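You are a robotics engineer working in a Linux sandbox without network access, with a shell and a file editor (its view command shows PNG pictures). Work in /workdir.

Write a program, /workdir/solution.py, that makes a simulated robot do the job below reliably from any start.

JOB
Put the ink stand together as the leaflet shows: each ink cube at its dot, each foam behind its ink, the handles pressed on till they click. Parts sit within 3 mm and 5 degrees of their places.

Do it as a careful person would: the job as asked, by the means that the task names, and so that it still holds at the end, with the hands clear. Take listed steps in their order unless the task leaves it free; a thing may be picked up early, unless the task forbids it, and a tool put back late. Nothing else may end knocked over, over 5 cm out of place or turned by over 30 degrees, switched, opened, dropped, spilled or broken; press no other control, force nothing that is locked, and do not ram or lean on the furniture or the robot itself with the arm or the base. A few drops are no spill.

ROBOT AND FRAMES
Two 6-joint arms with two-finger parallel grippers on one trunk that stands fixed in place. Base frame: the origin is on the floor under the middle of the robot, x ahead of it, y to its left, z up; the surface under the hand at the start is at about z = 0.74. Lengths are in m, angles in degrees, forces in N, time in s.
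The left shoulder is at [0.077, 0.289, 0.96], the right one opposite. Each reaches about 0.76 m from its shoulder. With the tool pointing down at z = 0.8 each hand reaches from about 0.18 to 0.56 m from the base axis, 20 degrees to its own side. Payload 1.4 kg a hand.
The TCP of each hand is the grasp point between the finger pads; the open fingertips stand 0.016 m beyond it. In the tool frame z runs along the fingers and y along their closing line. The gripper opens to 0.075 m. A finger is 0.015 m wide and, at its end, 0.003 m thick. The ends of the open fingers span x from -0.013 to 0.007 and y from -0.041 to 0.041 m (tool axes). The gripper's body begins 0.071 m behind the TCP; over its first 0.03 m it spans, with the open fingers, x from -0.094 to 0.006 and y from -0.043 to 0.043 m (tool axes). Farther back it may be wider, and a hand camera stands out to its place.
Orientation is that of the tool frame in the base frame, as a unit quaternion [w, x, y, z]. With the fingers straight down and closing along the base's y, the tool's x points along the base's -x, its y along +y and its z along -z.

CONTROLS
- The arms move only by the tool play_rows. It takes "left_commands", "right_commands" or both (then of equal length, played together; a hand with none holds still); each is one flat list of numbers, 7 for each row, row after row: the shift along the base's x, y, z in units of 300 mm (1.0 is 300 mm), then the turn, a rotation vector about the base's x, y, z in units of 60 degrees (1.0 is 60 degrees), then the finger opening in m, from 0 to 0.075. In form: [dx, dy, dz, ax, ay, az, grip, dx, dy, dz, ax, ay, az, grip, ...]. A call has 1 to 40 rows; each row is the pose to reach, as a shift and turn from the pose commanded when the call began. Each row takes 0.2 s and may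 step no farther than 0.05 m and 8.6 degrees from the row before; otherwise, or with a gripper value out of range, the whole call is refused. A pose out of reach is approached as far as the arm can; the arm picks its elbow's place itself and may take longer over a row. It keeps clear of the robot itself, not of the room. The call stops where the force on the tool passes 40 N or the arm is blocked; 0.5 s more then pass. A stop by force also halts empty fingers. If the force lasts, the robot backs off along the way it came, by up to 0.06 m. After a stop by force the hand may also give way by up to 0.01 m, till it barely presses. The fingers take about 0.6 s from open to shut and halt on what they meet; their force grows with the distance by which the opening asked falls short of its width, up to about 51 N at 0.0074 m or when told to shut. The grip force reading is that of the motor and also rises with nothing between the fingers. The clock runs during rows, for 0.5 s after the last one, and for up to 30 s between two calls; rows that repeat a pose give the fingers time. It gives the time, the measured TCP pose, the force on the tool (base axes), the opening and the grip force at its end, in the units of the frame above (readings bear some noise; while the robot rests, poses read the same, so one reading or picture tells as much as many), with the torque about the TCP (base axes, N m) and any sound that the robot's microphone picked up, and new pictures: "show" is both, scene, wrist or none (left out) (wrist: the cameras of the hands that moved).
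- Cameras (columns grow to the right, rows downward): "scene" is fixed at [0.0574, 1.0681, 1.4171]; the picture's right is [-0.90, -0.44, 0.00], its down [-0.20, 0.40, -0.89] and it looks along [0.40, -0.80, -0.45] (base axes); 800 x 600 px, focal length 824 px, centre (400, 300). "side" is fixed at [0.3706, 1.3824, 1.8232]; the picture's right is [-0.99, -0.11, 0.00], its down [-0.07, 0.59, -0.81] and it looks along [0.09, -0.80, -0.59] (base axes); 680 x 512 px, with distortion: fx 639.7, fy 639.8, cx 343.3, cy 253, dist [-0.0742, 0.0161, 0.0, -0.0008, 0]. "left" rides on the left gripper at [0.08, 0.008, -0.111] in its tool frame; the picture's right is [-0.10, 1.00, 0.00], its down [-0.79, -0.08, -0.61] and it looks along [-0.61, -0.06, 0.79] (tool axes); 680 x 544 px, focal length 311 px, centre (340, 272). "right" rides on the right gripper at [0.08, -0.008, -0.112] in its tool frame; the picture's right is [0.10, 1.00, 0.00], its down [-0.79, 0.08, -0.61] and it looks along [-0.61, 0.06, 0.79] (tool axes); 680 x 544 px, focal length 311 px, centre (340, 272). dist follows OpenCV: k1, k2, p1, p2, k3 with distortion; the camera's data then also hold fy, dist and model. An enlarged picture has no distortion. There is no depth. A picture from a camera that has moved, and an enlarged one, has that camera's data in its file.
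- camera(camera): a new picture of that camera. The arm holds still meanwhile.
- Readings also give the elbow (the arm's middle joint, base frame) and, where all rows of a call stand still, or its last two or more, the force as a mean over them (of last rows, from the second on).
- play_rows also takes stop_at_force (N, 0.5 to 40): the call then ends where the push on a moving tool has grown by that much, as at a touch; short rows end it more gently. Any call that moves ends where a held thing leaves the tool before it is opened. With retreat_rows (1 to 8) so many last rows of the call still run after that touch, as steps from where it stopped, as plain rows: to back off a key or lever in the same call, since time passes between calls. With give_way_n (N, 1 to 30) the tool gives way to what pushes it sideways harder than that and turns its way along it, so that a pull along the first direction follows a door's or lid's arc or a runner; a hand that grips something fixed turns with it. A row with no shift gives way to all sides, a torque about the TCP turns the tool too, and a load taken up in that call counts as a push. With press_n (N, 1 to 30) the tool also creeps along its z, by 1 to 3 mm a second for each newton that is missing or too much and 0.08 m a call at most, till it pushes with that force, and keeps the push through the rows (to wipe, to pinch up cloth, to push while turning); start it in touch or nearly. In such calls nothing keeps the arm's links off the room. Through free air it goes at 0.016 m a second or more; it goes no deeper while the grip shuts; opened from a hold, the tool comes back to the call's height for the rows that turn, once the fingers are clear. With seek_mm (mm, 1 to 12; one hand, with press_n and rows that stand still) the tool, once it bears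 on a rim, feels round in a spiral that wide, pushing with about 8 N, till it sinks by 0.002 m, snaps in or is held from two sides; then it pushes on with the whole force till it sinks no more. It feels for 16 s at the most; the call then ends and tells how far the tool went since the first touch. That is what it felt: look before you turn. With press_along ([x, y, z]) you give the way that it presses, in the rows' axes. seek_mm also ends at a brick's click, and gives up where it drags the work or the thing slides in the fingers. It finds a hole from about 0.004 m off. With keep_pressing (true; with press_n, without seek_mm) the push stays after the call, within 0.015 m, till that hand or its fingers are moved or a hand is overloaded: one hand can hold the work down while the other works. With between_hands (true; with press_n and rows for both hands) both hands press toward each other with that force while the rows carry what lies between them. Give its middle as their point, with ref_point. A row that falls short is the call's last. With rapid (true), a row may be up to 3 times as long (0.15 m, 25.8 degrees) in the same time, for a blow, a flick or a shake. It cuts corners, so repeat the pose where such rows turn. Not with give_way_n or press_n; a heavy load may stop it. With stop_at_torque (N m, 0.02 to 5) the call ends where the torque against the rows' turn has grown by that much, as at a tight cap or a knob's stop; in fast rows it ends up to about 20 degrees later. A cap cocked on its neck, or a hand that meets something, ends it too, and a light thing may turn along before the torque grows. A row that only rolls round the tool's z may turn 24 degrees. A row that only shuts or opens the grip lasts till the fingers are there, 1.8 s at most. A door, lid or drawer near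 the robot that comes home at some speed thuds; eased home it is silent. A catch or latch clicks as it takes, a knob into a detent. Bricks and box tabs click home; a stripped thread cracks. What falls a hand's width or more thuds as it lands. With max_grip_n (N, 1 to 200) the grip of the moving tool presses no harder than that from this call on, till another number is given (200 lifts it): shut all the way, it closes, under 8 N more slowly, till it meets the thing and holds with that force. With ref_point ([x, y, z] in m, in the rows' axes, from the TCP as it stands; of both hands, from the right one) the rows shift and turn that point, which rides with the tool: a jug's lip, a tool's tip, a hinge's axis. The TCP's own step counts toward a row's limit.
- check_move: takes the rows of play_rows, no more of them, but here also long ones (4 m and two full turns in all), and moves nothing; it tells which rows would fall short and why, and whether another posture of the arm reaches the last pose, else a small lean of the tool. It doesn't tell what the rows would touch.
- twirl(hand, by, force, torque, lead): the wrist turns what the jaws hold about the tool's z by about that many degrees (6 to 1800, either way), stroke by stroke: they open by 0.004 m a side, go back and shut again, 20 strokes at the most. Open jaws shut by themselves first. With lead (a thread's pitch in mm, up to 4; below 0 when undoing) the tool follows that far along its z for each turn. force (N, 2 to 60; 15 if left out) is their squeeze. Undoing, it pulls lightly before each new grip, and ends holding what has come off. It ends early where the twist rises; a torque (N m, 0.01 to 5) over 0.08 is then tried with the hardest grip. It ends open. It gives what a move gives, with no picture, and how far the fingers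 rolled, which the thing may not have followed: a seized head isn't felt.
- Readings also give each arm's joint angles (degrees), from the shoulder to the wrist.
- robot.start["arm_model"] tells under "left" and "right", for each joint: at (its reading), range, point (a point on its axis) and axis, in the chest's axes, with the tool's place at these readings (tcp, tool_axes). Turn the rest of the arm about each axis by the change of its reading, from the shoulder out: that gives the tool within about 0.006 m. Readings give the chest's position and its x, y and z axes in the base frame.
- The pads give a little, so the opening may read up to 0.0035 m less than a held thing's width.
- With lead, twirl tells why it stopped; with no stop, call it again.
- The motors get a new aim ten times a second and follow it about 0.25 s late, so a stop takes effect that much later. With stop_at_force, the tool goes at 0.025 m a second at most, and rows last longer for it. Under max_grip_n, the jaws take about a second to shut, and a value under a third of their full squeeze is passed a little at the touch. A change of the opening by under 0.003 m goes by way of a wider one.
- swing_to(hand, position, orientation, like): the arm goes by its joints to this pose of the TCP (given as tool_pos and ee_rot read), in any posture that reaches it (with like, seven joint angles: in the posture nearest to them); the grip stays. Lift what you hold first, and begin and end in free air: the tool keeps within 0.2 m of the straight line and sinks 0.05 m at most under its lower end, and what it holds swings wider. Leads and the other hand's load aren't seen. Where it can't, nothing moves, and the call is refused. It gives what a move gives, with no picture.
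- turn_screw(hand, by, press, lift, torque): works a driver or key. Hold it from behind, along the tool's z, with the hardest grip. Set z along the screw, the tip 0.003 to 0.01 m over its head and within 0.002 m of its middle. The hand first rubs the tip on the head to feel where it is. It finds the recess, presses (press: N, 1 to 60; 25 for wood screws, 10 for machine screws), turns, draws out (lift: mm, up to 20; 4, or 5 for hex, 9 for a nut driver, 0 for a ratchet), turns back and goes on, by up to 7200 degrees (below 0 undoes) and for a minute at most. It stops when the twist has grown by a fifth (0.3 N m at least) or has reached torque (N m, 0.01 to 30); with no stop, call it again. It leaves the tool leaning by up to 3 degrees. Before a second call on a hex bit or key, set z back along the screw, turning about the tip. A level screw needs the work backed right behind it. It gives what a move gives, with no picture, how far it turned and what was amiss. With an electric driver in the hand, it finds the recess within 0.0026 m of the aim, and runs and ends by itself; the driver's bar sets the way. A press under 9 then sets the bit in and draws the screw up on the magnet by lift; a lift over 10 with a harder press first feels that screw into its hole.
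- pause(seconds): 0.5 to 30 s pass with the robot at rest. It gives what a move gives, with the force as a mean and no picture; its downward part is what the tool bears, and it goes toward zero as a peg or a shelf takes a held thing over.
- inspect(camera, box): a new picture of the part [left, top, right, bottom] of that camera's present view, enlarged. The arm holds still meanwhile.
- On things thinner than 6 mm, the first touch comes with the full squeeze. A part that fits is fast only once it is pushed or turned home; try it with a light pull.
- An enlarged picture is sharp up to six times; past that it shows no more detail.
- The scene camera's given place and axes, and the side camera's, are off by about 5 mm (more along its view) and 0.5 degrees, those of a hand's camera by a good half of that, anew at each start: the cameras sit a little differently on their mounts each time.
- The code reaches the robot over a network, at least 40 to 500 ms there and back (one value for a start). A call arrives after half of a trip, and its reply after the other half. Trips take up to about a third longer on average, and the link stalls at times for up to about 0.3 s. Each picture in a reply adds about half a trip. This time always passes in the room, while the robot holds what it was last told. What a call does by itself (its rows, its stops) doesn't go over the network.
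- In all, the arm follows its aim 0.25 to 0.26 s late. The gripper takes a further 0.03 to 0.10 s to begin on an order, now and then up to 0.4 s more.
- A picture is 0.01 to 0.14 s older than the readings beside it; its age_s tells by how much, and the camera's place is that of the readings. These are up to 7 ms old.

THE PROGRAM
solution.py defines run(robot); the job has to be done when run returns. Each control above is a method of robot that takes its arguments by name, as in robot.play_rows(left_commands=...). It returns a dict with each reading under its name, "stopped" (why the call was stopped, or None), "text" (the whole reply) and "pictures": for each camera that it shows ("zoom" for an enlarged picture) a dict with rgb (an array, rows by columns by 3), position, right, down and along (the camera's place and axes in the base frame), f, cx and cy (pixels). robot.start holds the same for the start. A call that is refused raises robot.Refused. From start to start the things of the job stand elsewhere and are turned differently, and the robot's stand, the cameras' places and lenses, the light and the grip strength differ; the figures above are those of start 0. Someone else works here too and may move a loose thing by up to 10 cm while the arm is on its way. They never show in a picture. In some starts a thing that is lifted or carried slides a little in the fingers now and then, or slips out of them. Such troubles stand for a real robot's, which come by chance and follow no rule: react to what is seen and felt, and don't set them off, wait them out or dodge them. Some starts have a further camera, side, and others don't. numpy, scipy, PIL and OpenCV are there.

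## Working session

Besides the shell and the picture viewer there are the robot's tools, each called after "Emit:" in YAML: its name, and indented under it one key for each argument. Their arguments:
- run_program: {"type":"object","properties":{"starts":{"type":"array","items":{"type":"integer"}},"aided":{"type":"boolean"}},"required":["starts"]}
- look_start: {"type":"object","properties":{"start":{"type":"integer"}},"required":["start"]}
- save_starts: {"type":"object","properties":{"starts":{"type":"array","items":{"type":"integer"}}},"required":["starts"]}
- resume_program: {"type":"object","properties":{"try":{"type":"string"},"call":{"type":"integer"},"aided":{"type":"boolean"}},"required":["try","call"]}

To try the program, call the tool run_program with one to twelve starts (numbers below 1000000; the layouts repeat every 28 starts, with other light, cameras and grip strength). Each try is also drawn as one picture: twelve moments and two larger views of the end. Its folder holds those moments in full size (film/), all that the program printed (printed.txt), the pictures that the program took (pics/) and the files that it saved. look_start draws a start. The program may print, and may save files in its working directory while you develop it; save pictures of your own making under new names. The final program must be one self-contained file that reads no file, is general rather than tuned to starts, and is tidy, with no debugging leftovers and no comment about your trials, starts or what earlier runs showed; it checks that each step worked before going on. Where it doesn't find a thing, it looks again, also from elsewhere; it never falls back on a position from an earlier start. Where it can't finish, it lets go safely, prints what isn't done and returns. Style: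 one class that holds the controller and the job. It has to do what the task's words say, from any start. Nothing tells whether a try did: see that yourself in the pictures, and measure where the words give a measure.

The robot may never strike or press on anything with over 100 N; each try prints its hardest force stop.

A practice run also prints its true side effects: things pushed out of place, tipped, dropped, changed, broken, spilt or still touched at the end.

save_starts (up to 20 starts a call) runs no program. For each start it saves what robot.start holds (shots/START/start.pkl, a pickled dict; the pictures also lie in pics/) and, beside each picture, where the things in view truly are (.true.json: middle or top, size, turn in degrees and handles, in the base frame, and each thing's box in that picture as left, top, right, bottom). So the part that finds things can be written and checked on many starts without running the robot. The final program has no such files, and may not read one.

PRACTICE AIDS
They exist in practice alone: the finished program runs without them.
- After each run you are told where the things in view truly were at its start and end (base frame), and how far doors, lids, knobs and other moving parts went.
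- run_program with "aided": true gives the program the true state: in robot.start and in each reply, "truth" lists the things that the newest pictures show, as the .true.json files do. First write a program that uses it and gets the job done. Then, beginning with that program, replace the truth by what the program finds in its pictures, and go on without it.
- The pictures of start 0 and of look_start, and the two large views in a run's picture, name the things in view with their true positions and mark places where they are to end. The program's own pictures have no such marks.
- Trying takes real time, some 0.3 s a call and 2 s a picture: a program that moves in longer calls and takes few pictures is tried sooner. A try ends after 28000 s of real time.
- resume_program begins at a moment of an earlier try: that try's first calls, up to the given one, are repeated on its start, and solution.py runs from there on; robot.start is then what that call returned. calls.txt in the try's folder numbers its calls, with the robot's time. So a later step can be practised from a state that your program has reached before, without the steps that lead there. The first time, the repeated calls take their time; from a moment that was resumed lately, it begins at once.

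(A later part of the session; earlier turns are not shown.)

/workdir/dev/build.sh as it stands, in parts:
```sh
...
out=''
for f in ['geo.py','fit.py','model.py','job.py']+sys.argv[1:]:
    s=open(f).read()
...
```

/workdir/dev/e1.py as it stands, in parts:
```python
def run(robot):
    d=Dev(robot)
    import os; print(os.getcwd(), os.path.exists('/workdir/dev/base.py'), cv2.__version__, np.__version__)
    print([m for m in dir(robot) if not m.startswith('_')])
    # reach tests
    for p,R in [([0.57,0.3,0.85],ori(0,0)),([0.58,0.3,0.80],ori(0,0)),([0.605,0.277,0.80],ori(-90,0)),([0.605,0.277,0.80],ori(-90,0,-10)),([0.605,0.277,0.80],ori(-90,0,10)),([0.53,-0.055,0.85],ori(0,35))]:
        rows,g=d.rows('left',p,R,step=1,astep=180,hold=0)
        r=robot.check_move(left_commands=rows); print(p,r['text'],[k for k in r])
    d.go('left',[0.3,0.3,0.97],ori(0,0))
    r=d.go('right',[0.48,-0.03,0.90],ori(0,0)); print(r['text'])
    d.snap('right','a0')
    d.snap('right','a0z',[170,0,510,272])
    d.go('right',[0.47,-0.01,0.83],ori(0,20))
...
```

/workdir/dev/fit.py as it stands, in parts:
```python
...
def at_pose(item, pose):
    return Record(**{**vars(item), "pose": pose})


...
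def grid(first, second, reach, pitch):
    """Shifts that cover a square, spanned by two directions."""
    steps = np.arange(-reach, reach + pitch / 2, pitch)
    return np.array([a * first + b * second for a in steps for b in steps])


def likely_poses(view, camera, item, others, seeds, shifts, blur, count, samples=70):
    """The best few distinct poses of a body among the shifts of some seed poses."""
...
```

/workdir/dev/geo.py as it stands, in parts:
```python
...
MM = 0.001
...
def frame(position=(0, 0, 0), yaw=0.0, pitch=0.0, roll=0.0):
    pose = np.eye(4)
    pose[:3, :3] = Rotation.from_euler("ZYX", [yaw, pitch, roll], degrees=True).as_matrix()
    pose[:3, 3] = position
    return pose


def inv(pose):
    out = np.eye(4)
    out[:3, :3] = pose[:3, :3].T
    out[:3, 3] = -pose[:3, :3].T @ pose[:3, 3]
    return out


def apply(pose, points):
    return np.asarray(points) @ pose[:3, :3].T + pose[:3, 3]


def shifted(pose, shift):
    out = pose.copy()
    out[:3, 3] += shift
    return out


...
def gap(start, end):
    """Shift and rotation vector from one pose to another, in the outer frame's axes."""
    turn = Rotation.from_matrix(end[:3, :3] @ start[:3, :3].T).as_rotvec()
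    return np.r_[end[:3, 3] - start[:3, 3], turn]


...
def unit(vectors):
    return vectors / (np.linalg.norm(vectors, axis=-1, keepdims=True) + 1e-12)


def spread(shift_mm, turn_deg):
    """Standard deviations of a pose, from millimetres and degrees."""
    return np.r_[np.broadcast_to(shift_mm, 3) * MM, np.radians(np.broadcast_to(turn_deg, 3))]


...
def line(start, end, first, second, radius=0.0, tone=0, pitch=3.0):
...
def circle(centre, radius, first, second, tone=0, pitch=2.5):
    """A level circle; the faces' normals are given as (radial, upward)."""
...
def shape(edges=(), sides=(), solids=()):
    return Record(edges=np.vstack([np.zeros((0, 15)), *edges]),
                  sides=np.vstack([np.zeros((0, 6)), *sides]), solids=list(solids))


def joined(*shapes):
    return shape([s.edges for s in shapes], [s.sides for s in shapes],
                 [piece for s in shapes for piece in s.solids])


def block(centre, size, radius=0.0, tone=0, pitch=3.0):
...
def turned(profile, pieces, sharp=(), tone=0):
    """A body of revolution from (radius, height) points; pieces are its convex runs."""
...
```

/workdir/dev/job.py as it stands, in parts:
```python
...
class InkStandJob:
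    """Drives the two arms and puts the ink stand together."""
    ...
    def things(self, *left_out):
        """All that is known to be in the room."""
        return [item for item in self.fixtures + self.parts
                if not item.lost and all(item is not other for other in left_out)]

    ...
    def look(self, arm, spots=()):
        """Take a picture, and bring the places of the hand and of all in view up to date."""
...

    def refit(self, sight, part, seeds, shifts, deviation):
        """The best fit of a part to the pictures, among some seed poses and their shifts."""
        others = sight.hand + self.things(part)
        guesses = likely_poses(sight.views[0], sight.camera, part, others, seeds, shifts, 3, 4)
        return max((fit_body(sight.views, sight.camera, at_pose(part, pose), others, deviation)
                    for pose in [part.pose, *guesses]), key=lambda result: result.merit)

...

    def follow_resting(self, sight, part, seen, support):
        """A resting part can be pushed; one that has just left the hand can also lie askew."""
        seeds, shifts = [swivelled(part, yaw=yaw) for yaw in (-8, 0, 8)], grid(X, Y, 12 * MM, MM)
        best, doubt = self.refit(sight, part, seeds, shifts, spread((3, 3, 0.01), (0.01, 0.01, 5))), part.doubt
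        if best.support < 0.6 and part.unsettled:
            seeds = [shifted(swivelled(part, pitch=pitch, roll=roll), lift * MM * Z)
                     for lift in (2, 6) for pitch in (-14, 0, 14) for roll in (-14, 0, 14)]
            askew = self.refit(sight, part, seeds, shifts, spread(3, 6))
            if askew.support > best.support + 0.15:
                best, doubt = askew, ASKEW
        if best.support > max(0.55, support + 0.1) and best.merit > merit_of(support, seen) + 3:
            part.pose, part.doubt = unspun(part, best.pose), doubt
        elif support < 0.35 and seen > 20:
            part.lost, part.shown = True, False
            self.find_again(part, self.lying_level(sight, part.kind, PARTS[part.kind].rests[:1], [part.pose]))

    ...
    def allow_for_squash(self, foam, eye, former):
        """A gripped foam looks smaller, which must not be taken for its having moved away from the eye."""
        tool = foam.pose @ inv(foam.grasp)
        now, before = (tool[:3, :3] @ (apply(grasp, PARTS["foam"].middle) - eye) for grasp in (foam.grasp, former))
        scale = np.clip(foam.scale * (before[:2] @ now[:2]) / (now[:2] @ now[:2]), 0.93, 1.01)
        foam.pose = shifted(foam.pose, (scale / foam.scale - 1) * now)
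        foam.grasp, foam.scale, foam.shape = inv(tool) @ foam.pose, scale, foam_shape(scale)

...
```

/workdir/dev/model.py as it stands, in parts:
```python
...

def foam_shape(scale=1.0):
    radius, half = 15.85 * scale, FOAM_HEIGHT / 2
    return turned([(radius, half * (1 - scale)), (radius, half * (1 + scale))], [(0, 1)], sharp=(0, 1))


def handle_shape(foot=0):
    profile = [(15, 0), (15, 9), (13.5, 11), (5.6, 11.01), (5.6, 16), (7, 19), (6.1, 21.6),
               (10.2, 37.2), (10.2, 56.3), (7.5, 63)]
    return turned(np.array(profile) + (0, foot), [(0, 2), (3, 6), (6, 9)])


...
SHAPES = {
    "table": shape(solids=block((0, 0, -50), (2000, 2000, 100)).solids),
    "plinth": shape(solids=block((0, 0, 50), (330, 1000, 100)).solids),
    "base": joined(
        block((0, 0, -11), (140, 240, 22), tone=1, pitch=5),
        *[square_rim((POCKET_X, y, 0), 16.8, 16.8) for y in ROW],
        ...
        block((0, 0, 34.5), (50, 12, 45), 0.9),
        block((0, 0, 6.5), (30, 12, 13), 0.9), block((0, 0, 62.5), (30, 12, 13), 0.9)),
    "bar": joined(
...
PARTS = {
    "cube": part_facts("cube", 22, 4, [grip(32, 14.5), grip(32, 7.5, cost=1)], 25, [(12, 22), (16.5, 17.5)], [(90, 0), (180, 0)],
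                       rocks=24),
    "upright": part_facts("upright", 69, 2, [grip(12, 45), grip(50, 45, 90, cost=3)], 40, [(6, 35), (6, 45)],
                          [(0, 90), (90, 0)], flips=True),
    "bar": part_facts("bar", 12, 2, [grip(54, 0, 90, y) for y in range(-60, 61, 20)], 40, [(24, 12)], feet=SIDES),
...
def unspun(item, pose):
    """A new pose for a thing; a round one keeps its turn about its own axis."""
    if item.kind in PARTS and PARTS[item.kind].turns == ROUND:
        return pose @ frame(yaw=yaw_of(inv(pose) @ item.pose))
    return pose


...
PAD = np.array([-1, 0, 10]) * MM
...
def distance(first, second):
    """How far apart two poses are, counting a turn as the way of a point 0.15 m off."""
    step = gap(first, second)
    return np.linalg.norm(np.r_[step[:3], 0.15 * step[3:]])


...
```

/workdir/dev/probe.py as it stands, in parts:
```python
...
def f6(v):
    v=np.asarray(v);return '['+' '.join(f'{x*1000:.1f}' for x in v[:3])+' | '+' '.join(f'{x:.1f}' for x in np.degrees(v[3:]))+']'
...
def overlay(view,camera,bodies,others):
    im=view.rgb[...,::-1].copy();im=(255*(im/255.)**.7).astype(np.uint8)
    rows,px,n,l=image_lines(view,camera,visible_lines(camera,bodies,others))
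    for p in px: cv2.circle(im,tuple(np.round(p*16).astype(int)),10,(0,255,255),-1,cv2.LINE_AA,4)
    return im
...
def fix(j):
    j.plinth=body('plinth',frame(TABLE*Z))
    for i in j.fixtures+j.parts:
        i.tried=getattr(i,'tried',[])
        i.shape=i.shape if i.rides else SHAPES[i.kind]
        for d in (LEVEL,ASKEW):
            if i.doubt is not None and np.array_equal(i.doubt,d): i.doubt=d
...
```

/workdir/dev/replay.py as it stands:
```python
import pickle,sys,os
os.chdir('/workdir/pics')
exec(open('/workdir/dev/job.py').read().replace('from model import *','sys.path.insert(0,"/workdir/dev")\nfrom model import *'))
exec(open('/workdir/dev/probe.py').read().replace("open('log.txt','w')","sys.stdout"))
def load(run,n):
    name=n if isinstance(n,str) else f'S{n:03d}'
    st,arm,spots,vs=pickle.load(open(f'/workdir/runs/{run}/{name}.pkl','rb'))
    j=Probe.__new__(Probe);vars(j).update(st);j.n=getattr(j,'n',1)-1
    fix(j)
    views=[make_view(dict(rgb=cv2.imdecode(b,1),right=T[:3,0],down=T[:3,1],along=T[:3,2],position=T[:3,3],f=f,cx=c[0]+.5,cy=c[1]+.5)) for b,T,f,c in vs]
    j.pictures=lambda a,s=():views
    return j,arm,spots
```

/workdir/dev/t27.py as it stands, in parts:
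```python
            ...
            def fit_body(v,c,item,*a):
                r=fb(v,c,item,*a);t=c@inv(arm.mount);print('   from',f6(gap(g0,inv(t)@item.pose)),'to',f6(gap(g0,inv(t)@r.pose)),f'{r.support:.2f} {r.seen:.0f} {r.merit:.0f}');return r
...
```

View /workdir/pics/m.png

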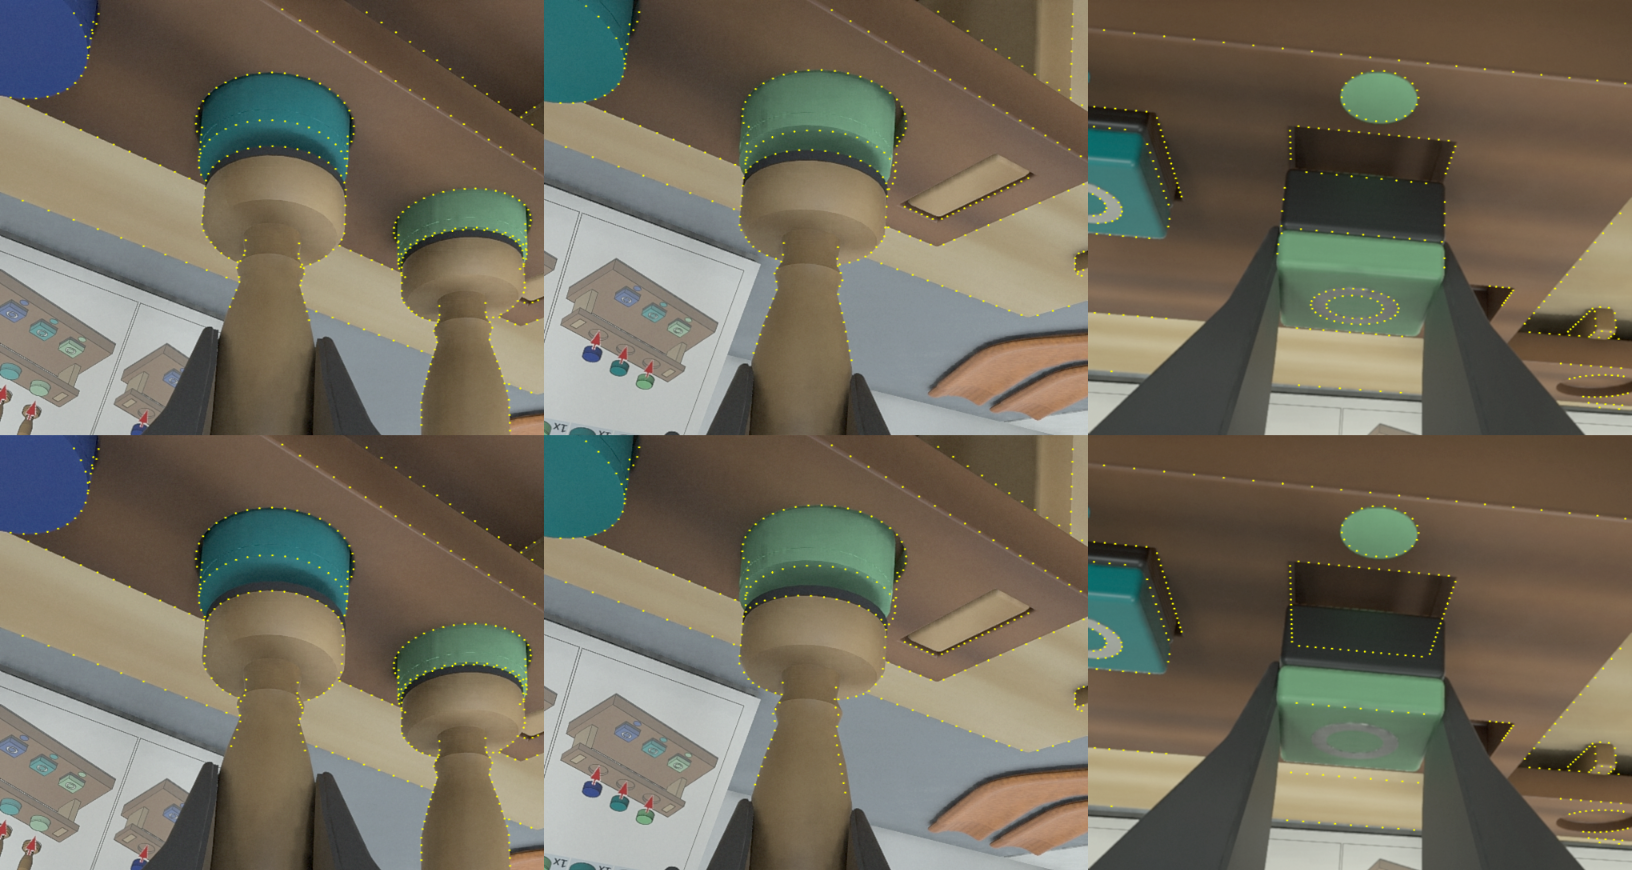

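```bash
cd /workdir/dev; python3 - <<'EOF'
s=open('model.py').read()
s=s.replace('''    return turned(np.array(profile) + (0, foot), [(0, 2), (3, 6), (6, 9)])
''','''    pad = shape([circle((0, 0, foot + PADH), 15, (1, 0), (1, 0))])
    return joined(turned(np.array(profile) + (0, foot), [(0, 2), (3, 6), (6, 9)]), pad)
''').replace("def foam_shape(","import os\nPADH=float(os.environ.get('PADH',2.5));CREASE=int(os.environ.get('CREASE',1))\ndef foam_shape(")
s=s.replace('''block((0, 0, 62.5), (30, 12, 13), 0.9)),''','''block((0, 0, 62.5), (30, 12, 13), 0.9),
        shape([line((side * x, -5, 34.5 + end * z), (side * x, 5, 34.5 + end * z), side * X, end * Z, pitch=2)
               for x, z in ((24.7, 22.2), (14.7, 34.2))[:2*CREASE] for side in (-1, 1) for end in (-1, 1)])),''')
open('model.py','w').write(s)
s=open('job.py').read()
a=s.index('    def refit(self');b=s.index('    def follow_resting(')
s=s[:a]+'''    def refits(self, sight, part, starts, seeds, shifts, deviation):
        """Fits of a part to the pictures: from some poses, and from the likeliest shifts of some seed poses."""
        others = sight.hand + self.things(part)
        guesses = likely_poses(sight.views[0], sight.camera, part, others, seeds, shifts, 3, 4)
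        return [fit_body(sight.views, sight.camera, at_pose(part, pose), others, deviation)
                for pose in [*starts, *guesses]]

    def follow_load(self, sight, part, tool):
        """A held part can slide along the pads, most likely downward, and turn between them."""
        pivot, down = tool @ frame(PAD), unit(tool[2, 1] * tool[:3, 1] - Z)
        starts = [shifted(part.pose, drop * MM * down) for drop in np.arange(0, 13, 2)]
        seeds = [pivot @ frame(pitch=pitch) @ inv(pivot) @ part.pose for pitch in range(-32, 33, 4)]
        fits = self.refits(sight, part, starts, seeds, grid(tool[:3, 0], tool[:3, 2], 14 * MM, MM), spread(1.2, 2.5))

        def worth(result):
            slide = gap(pivot, unspun(part, result.pose) @ inv(part.pose) @ pivot)
            slide[2] *= 0.3 if slide[2] < 0 else 1
            return result.merit - np.sum((slide / spread(2.5, 6)) ** 2)

        best = max(fits, key=worth)
        if best.support > 0.55 and (fits[0].support < 0.55 or worth(best) > worth(fits[0]) + 3
                                    or distance(fits[0].pose, part.pose) > 2 * MM):
            part.pose = unspun(part, best.pose)
            part.grasp = inv(tool) @ part.pose

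'''+s[b:]
s=s.replace('''        best, doubt = self.refit(sight, part, seeds, shifts, spread((3, 3, 0.01), (0.01, 0.01, 5))), part.doubt
''','''        fits = self.refits(sight, part, [part.pose], seeds, shifts, spread((3, 3, 0.01), (0.01, 0.01, 5)))
        best, doubt = max(fits, key=lambda result: result.merit), part.doubt
''')
s=s.replace('''            askew = self.refit(sight, part, seeds, shifts, spread(3, 6))
''','''            askew = max(self.refits(sight, part, [part.pose], seeds, shifts, spread(3, 6)), key=lambda result: result.merit)
''')
open('job.py','w').write(s)
s=open('probe.py').read()
s=s.replace("i.shape=i.shape if i.rides else SHAPES[i.kind]","i.shape=i.shape if i.rides and i.kind=='foam' else SHAPES[i.kind]")
open('probe.py','w').write(s)
EOF
cat > t25.py <<'EOF'
exec(open('/workdir/dev/replay.py').read())
import re,copy,time
log=lambda *a:None
every=int(sys.argv[1]);kinds=sys.argv[2].split(',')
def terr(j,i):
    T=j.truth['things'] if isinstance(j.truth,dict) else j.truth
    for t in T:
        if t['name']=='ink stand base': j.tb=np.array(t['centre'])+.011*Z
    k='handle' if i.kind=='dauber' else i.kind
    c=apply(inv(j.base.pose),apply(i.pose,PARTS[k].middle+(.015*Z if i.kind=='dauber' else 0)))
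    c2=[c-np.array(t['centre'])+j.tb for t in T if k in t['name']]
    return min(c2,key=np.linalg.norm)*1e3 if c2 else np.full(3,np.nan)
for run in sys.argv[3:]:
    txt=open(f'/workdir/runs/{run}/log.txt').read()
    ns=[int(m[2]) for m in re.finditer(r'held (\w+) .* look(\d+)',txt) if m[1] in kinds and not(run=='023_start23' and int(m[2])>41)]
    for n in ns[::every]:
        rng=np.random.default_rng(n)
        for trial in range(3):
            j,arm,spots=load(run,n-1);p=arm.held
            if p is None: break
            tool=j.tool(arm);d=np.zeros(3)
            if trial:
                p.grasp=g0.copy()
                down=-tool[2,:3]*(1,0,1);down/=np.linalg.norm(down)
                d=np.array([rng.uniform(2,10),rng.normal(0,.8),rng.normal(0,3)])
                p.grasp=frame(PAD+(-down*d[0]+np.cross(down,Y)*d[1])*MM,pitch=d[2])@frame(-PAD)@p.grasp
            former=p.grasp;t=time.process_time()
            try:
                InkStandJob.look(j,arm,spots)
                if p.kind=='foam': j.allow_for_squash(p,arm.mount[:3,3],former)
            except Trouble: break
            q=inv(j.base.pose)@p.pose
            if not trial: q0=q;g0=p.grasp.copy()
            g=gap(q0,q);print(run[:3]+run[9:],n,p.kind,trial,*d.round(1),'T',*terr(j,p).round(1),'A',round(np.degrees(np.abs(g[3:5]).max()),1),f'{p.support:.2f}',f'{time.process_time()-t:.1f}',flush=True)
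EOF
cat > t26.py <<'EOF'
import sys,numpy as np,collections
L=[l.split() for f in sys.argv[1:] for l in open(f) if ' T ' in l]
D=collections.defaultdict(list)
for l in L: D[l[2],l[3]!='0'].append([float(x) for x in l[8:11]+l[12:15]])
for k,v in sorted(D.items()):
    v=np.array(v);v=v[~np.isnan(v[:,0])];m=np.abs(v[:,:3]).max(1)
    print(k,len(v),'mean',v[:,:3].mean(0).round(1),'sd',v[:,:3].std(0).round(2),'max50/90/100',np.percentile(m,[50,90,100]).round(1),'ang',np.percentile(v[:,3],[50,90,100]).round(1),'bad',int(np.sum((m>2.5)|(v[:,3]>3))),'sup',v[:,4].mean().round(2),'cpu',v[:,5].mean().round(1))
EOF
R="020_start12 020_start16 020_start17 020_start18 020_start19 020_start20 023_start23"
(CREASE=0 timeout 570 python3 t25.py 1 upright $R > /tmp/c.txt 2>&1 &  timeout 570 python3 t25.py 1 upright $R > /tmp/u.txt 2>&1; wait); python3 t26.py /tmp/c.txt; python3 t26.py /tmp/u.txt; tail -n 2 /tmp/u.txt
```

```text
('upright', False) 48 mean [-0.1 -0.   0.3] sd [0.95 0.33 1.3 ] max50/90/100 [1.  2.1 4.4] ang [0. 0. 0.] bad 4 sup 0.89 cpu 0.6
('upright', True) 96 mean [-0.7 -0.1  0.8] sd [1.23 0.33 1.72] max50/90/100 [1.2 3.6 4.9] ang [0.4 3.6 8.5] bad 29 sup 0.88 cpu 0.7
('upright', False) 48 mean [-0.2 -0.   0.3] sd [1.26 0.33 1.22] max50/90/100 [1.  2.1 5.6] ang [0. 0. 0.] bad 2 sup 0.89 cpu 0.7
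('upright', True) 96 mean [-0.3 -0.   0.6] sd [1.14 0.32 1.45] max50/90/100 [1.1 2.5 5.6] ang [0.1 2.  6.4] bad 10 sup 0.88 cpu 0.7
02323 41 upright 1 9.6 0.2 -0.0 T -3.4 -0.2 5.6 A 0.0 0.86 0.7
02323 41 upright 2 8.6 -1.1 3.3 T -3.4 -0.2 5.6 A 0.0 0.86 0.6
```

```bash
cd /workdir/dev; awk 'function a(x){return x<0?-x:x} (a($9)>2.3||a($11)>2.3||$13>3)' /tmp/u.txt; cat > t27.py <<'EOF'
exec(open('/workdir/dev/replay.py').read())
ims=[]
for a in sys.argv[1:]:
    run,n,*d=a.split(',');n=int(n);d=[float(x) for x in d]
    j,arm,spots=load(run,n-1);p=arm.held;tool=j.tool(arm);g0=p.grasp.copy()
    if d:
        down=-tool[2,:3]*(1,0,1);down/=np.linalg.norm(down)
        p.grasp=frame(PAD+(-down*d[0]+np.cross(down,Y)*d[1])*MM,pitch=d[2])@frame(-PAD)@p.grasp
    fb=fit_body
    def fit_body(v,c,item,*a):
        r=fb(v,c,item,*a);t=c@inv(arm.mount)
        if os.environ.get('V'): print('   from',f6(gap(g0,inv(t)@item.pose)),'to',f6(gap(g0,inv(t)@r.pose)),f'{r.support:.2f} {r.seen:.0f} {r.merit:.0f}')
        return r
    s=InkStandJob.look(j,arm,spots);print(run,n,f6(gap(g0,p.grasp)),p.support,p.seen)
    fit_body=fb
    ims.append(overlay(s.views[-1],s.camera,j.things(),s.hand))
ims+=[ims[0]*0]*(-len(ims)%3)
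cv2.imwrite('/workdir/pics/m.png',cv2.resize(np.vstack([np.hstack(ims[k:k+3]) for k in range(0,len(ims),3)]),None,fx=.8,fy=.8))
EOF
```

```text
02016 33 upright 2 4.0 -1.3 3.0 T -1.5 0.5 2.9 A 4.8 0.79 1.1
02017 29 upright 0 0.0 0.0 0.0 T -5.6 0.2 -1.9 A 0.0 0.79 0.8
02017 29 upright 1 2.4 0.0 -0.5 T 0.5 0.2 0.3 A 6.4 0.84 0.7
02017 29 upright 2 4.1 0.1 -0.7 T 0.6 0.2 0.2 A 6.4 0.84 0.7
02018 34 upright 1 2.0 -1.0 7.7 T -0.5 0.0 -3.2 A 5.4 0.81 0.8
02018 34 upright 2 7.2 0.5 -0.6 T -1.2 -0.4 2.5 A 2.6 0.80 0.5
02019 33 upright 1 5.5 -0.5 1.8 T -2.3 -0.2 3.0 A 3.0 0.85 0.6
02019 33 upright 2 4.0 -1.3 3.0 T -3.5 -0.3 4.7 A 3.6 0.82 0.6
02323 27 upright 2 4.6 0.7 -0.5 T -0.5 0.2 2.4 A 0.9 0.85 0.7
02323 33 upright 1 5.5 -0.5 1.8 T -1.4 -0.0 2.5 A 0.2 0.89 0.6
02323 33 upright 2 4.0 -1.3 3.0 T -1.9 -0.1 3.0 A 1.9 0.87 0.6
02323 34 upright 0 0.0 0.0 0.0 T -2.5 0.2 1.0 A 0.0 0.89 0.6
02323 34 upright 1 2.0 -1.0 7.7 T -2.5 0.2 1.1 A 0.0 0.88 0.9
02323 34 upright 2 7.2 0.5 -0.6 T -2.5 0.2 1.0 A 0.0 0.89 0.7
02323 40 upright 1 7.8 -0.9 -2.3 T -3.2 0.5 4.3 A 3.3 0.90 0.6
02323 41 upright 0 0.0 0.0 0.0 T -3.4 -0.2 5.6 A 0.0 0.85 0.6
02323 41 upright 1 9.6 0.2 -0.0 T -3.4 -0.2 5.6 A 0.0 0.86 0.7
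02323 41 upright 2 8.6 -1.1 3.3 T -3.4 -0.2 5.6 A 0.0 0.86 0.6
```

```bash
cd /workdir/dev; V=1 python3 t27.py 020_start17,29 023_start23,41 020_start19,33,4,-1.3,3 020_start18,34,2,-1,7.7 023_start23,38 023_start23,34
```

```text
   from [0.0 0.0 -0.0 | 0.0 -0.0 0.0] to [0.8 0.1 -0.7 | -0.2 2.5 -0.1] 0.65 127 26
   from [1.2 0.0 1.6 | 0.0 -0.0 0.0] to [1.4 0.0 0.6 | 0.2 -1.1 -0.2] 0.51 138 8
   from [2.4 0.0 3.2 | 0.0 -0.0 0.0] to [2.2 -0.0 2.5 | 0.1 -0.8 -0.5] 0.64 138 26
   from [3.5 0.0 4.9 | 0.0 -0.0 0.0] to [4.2 0.1 4.7 | -0.1 0.9 0.1] 0.56 140 15
   from [4.7 0.0 6.5 | 0.0 -0.0 0.0] to [4.6 0.6 4.6 | -0.7 -0.7 -1.5] 0.54 122 10
   from [5.9 0.0 8.1 | 0.0 -0.0 0.0] to [6.1 0.7 7.5 | -0.8 -0.0 -1.2] 0.68 121 28
   from [7.1 0.0 9.7 | 0.0 -0.0 0.0] to [6.7 0.7 9.5 | -0.8 -0.6 -1.2] 0.65 121 24
   from [1.7 0.0 -2.1 | -0.0 4.0 0.0] to [1.5 0.2 -2.1 | -0.3 4.0 0.1] 0.78 123 41
   from [10.5 0.0 -5.7 | -0.0 12.0 0.0] to [10.3 1.0 -6.0 | -0.6 10.8 0.4] 0.81 127 46
   from [-5.9 0.0 8.3 | 0.0 -16.0 -0.0] to [-6.5 0.1 7.9 | 0.2 -16.3 0.7] 0.59 144 21
   from [-5.7 0.0 -0.4 | 0.0 -8.0 -0.0] to [-6.6 -0.2 -0.8 | 0.5 -9.4 -0.4] 0.58 133 17
020_start17 29 [10.3 1.1 -6.0 | -0.7 10.7 0.3] 0.7910675550142466 126.48593738781713
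   from [0.0 0.0 -0.0 | 0.0 -0.0 -0.0] to [-0.1 0.0 -1.4 | 0.0 0.3 0.0] 0.58 142 19
   from [0.6 0.0 1.9 | 0.0 -0.0 -0.0] to [1.8 -0.0 1.9 | 0.3 -0.5 0.2] 0.73 144 40
   from [1.2 0.0 3.8 | 0.0 -0.0 -0.0] to [1.5 -0.0 3.7 | 0.0 0.1 0.1] 0.69 142 34
   from [1.8 0.0 5.7 | 0.0 -0.0 -0.0] to [1.0 -0.1 6.8 | 0.0 -0.8 -0.2] 0.80 143 49
   from [2.4 0.0 7.6 | 0.0 -0.0 -0.0] to [1.0 -0.1 7.3 | 0.1 -1.5 -0.1] 0.69 143 35
   from [3.0 0.0 9.5 | 0.0 -0.0 -0.0] to [3.9 -0.0 8.9 | 0.0 1.2 0.3] 0.67 144 32
   from [3.6 0.0 11.4 | 0.0 -0.0 -0.0] to [3.1 -0.1 10.7 | 0.1 -0.4 0.1] 0.57 142 16
   from [1.0 0.0 9.0 | 0.0 0.0 -0.0] to [0.8 -0.1 8.4 | -0.2 -0.1 -0.4] 0.89 116 51
   from [-2.2 0.0 0.6 | -0.0 -8.0 0.0] to [-0.3 -0.2 2.5 | 0.6 -4.8 -0.3] 0.85 148 59
   from [14.1 0.0 -6.6 | 0.0 20.0 -0.0] to [13.4 0.1 -7.1 | 0.4 18.2 -0.3] 0.69 134 32
   from [8.8 0.0 -3.0 | 0.0 12.0 -0.0] to [8.9 -0.0 -2.8 | 0.4 11.6 -0.3] 0.61 140 22
023_start23 41 [-0.3 -0.2 2.8 | 0.6 -4.7 -0.3] 0.8533965690798069 147.478222927985
   from [2.4 -0.0 -5.0 | 0.0 3.0 -0.0] to [4.3 0.0 -5.2 | -0.3 5.6 -0.3] 0.74 134 38
   from [3.0 -0.0 -3.0 | 0.0 3.0 -0.0] to [2.8 -0.1 -0.7 | 0.5 5.5 -0.2] 0.74 117 34
   from [3.5 -0.0 -1.1 | 0.0 3.0 -0.0] to [3.1 0.0 -2.2 | -0.3 1.5 -0.5] 0.78 135 45
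   from [4.1 -0.0 0.8 | 0.0 3.0 -0.0] to [3.4 -0.0 1.2 | -0.0 2.5 -0.3] 0.68 106 24
   from [4.7 -0.0 2.7 | 0.0 3.0 -0.0] to [4.2 -0.1 2.4 | 0.1 3.8 -0.3] 0.58 111 14
   from [5.3 -0.0 4.6 | 0.0 3.0 -0.0] to [4.9 -0.1 4.3 | 0.0 3.3 -0.5] 0.51 112 7
   from [5.8 -0.0 6.5 | 0.0 3.0 -0.0] to [5.6 0.0 5.8 | -0.4 1.4 -0.6] 0.58 142 18
   from [-0.4 -0.0 -1.0 | 0.0 -1.0 0.0] to [0.2 0.0 -0.3 | -0.0 0.0 0.3] 0.96 96 49
   from [-0.2 -0.0 -7.2 | -0.0 -5.0 0.0] to [0.4 0.2 -6.0 | -0.8 -3.7 -0.1] 0.82 140 52
   from [20.8 -0.0 -16.8 | 0.0 31.0 -0.0] to [22.4 -0.0 -16.6 | -0.2 34.9 -0.3] 0.64 113 21
   from [5.6 0.0 -2.5 | 0.0 11.0 -0.0] to [5.6 -0.1 -2.0 | 0.4 10.6 -0.2] 0.67 101 22
020_start19 33 [0.2 0.1 -0.2 | -0.1 0.1 0.3] 0.9618047495212614 101.72169666932368
   from [6.3 0.0 -4.2 | -0.0 7.7 -0.0] to [7.8 -0.4 -4.3 | -0.3 8.7 -0.7] 0.61 129 20
   from [6.8 -0.0 -2.3 | -0.0 7.7 -0.0] to [7.1 -0.4 -3.3 | -0.0 6.3 -0.8] 0.68 137 31
   from [7.4 0.0 -0.4 | -0.0 7.7 -0.0] to [5.8 -0.5 0.2 | 0.5 5.6 -1.1] 0.79 133 46
   from [7.9 -0.0 1.6 | -0.0 7.7 -0.0] to [5.6 -0.5 1.4 | 0.7 6.0 -1.0] 0.81 130 46
   from [8.5 -0.0 3.5 | -0.0 7.7 -0.0] to [8.4 -0.4 3.2 | 0.6 8.4 -1.1] 0.57 136 16
   from [9.0 -0.0 5.4 | -0.0 7.7 -0.0] to [8.1 -0.4 5.7 | 0.5 7.2 -1.1] 0.44 132 -1
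   from [9.6 0.0 7.3 | -0.0 7.7 -0.0] to [9.1 -0.2 7.6 | 0.0 6.7 -0.7] 0.49 111 5
   from [0.5 0.0 -1.1 | 0.0 -0.3 -0.0] to [0.3 -0.0 -0.0 | 0.1 0.5 0.0] 0.84 113 44
   from [7.1 -0.0 -1.6 | -0.0 11.7 0.0] to [7.9 -0.2 -1.8 | -0.1 12.8 -0.3] 0.58 130 16
   from [9.3 -0.0 -11.9 | -0.0 19.7 0.0] to [9.3 -0.5 -12.7 | -0.5 18.4 -0.2] 0.60 105 15
   from [-6.8 -0.0 6.7 | 0.0 -16.3 -0.0] to [-4.9 0.1 6.8 | -0.5 -14.7 -0.1] 0.65 140 28
020_start18 34 [5.5 -0.5 1.4 | 0.7 6.0 -1.1] 0.8130002375773991 129.52124392300232Traceback (most recent call last):
  File "/workdir/dev/t27.py", line 5, in <module>
    j,arm,spots=load(run,n-1);p=arm.held;tool=j.tool(arm);g0=p.grasp.copy()
                                                             ^^^^^^^
AttributeError: 'NoneType' object has no attribute 'grasp'
```

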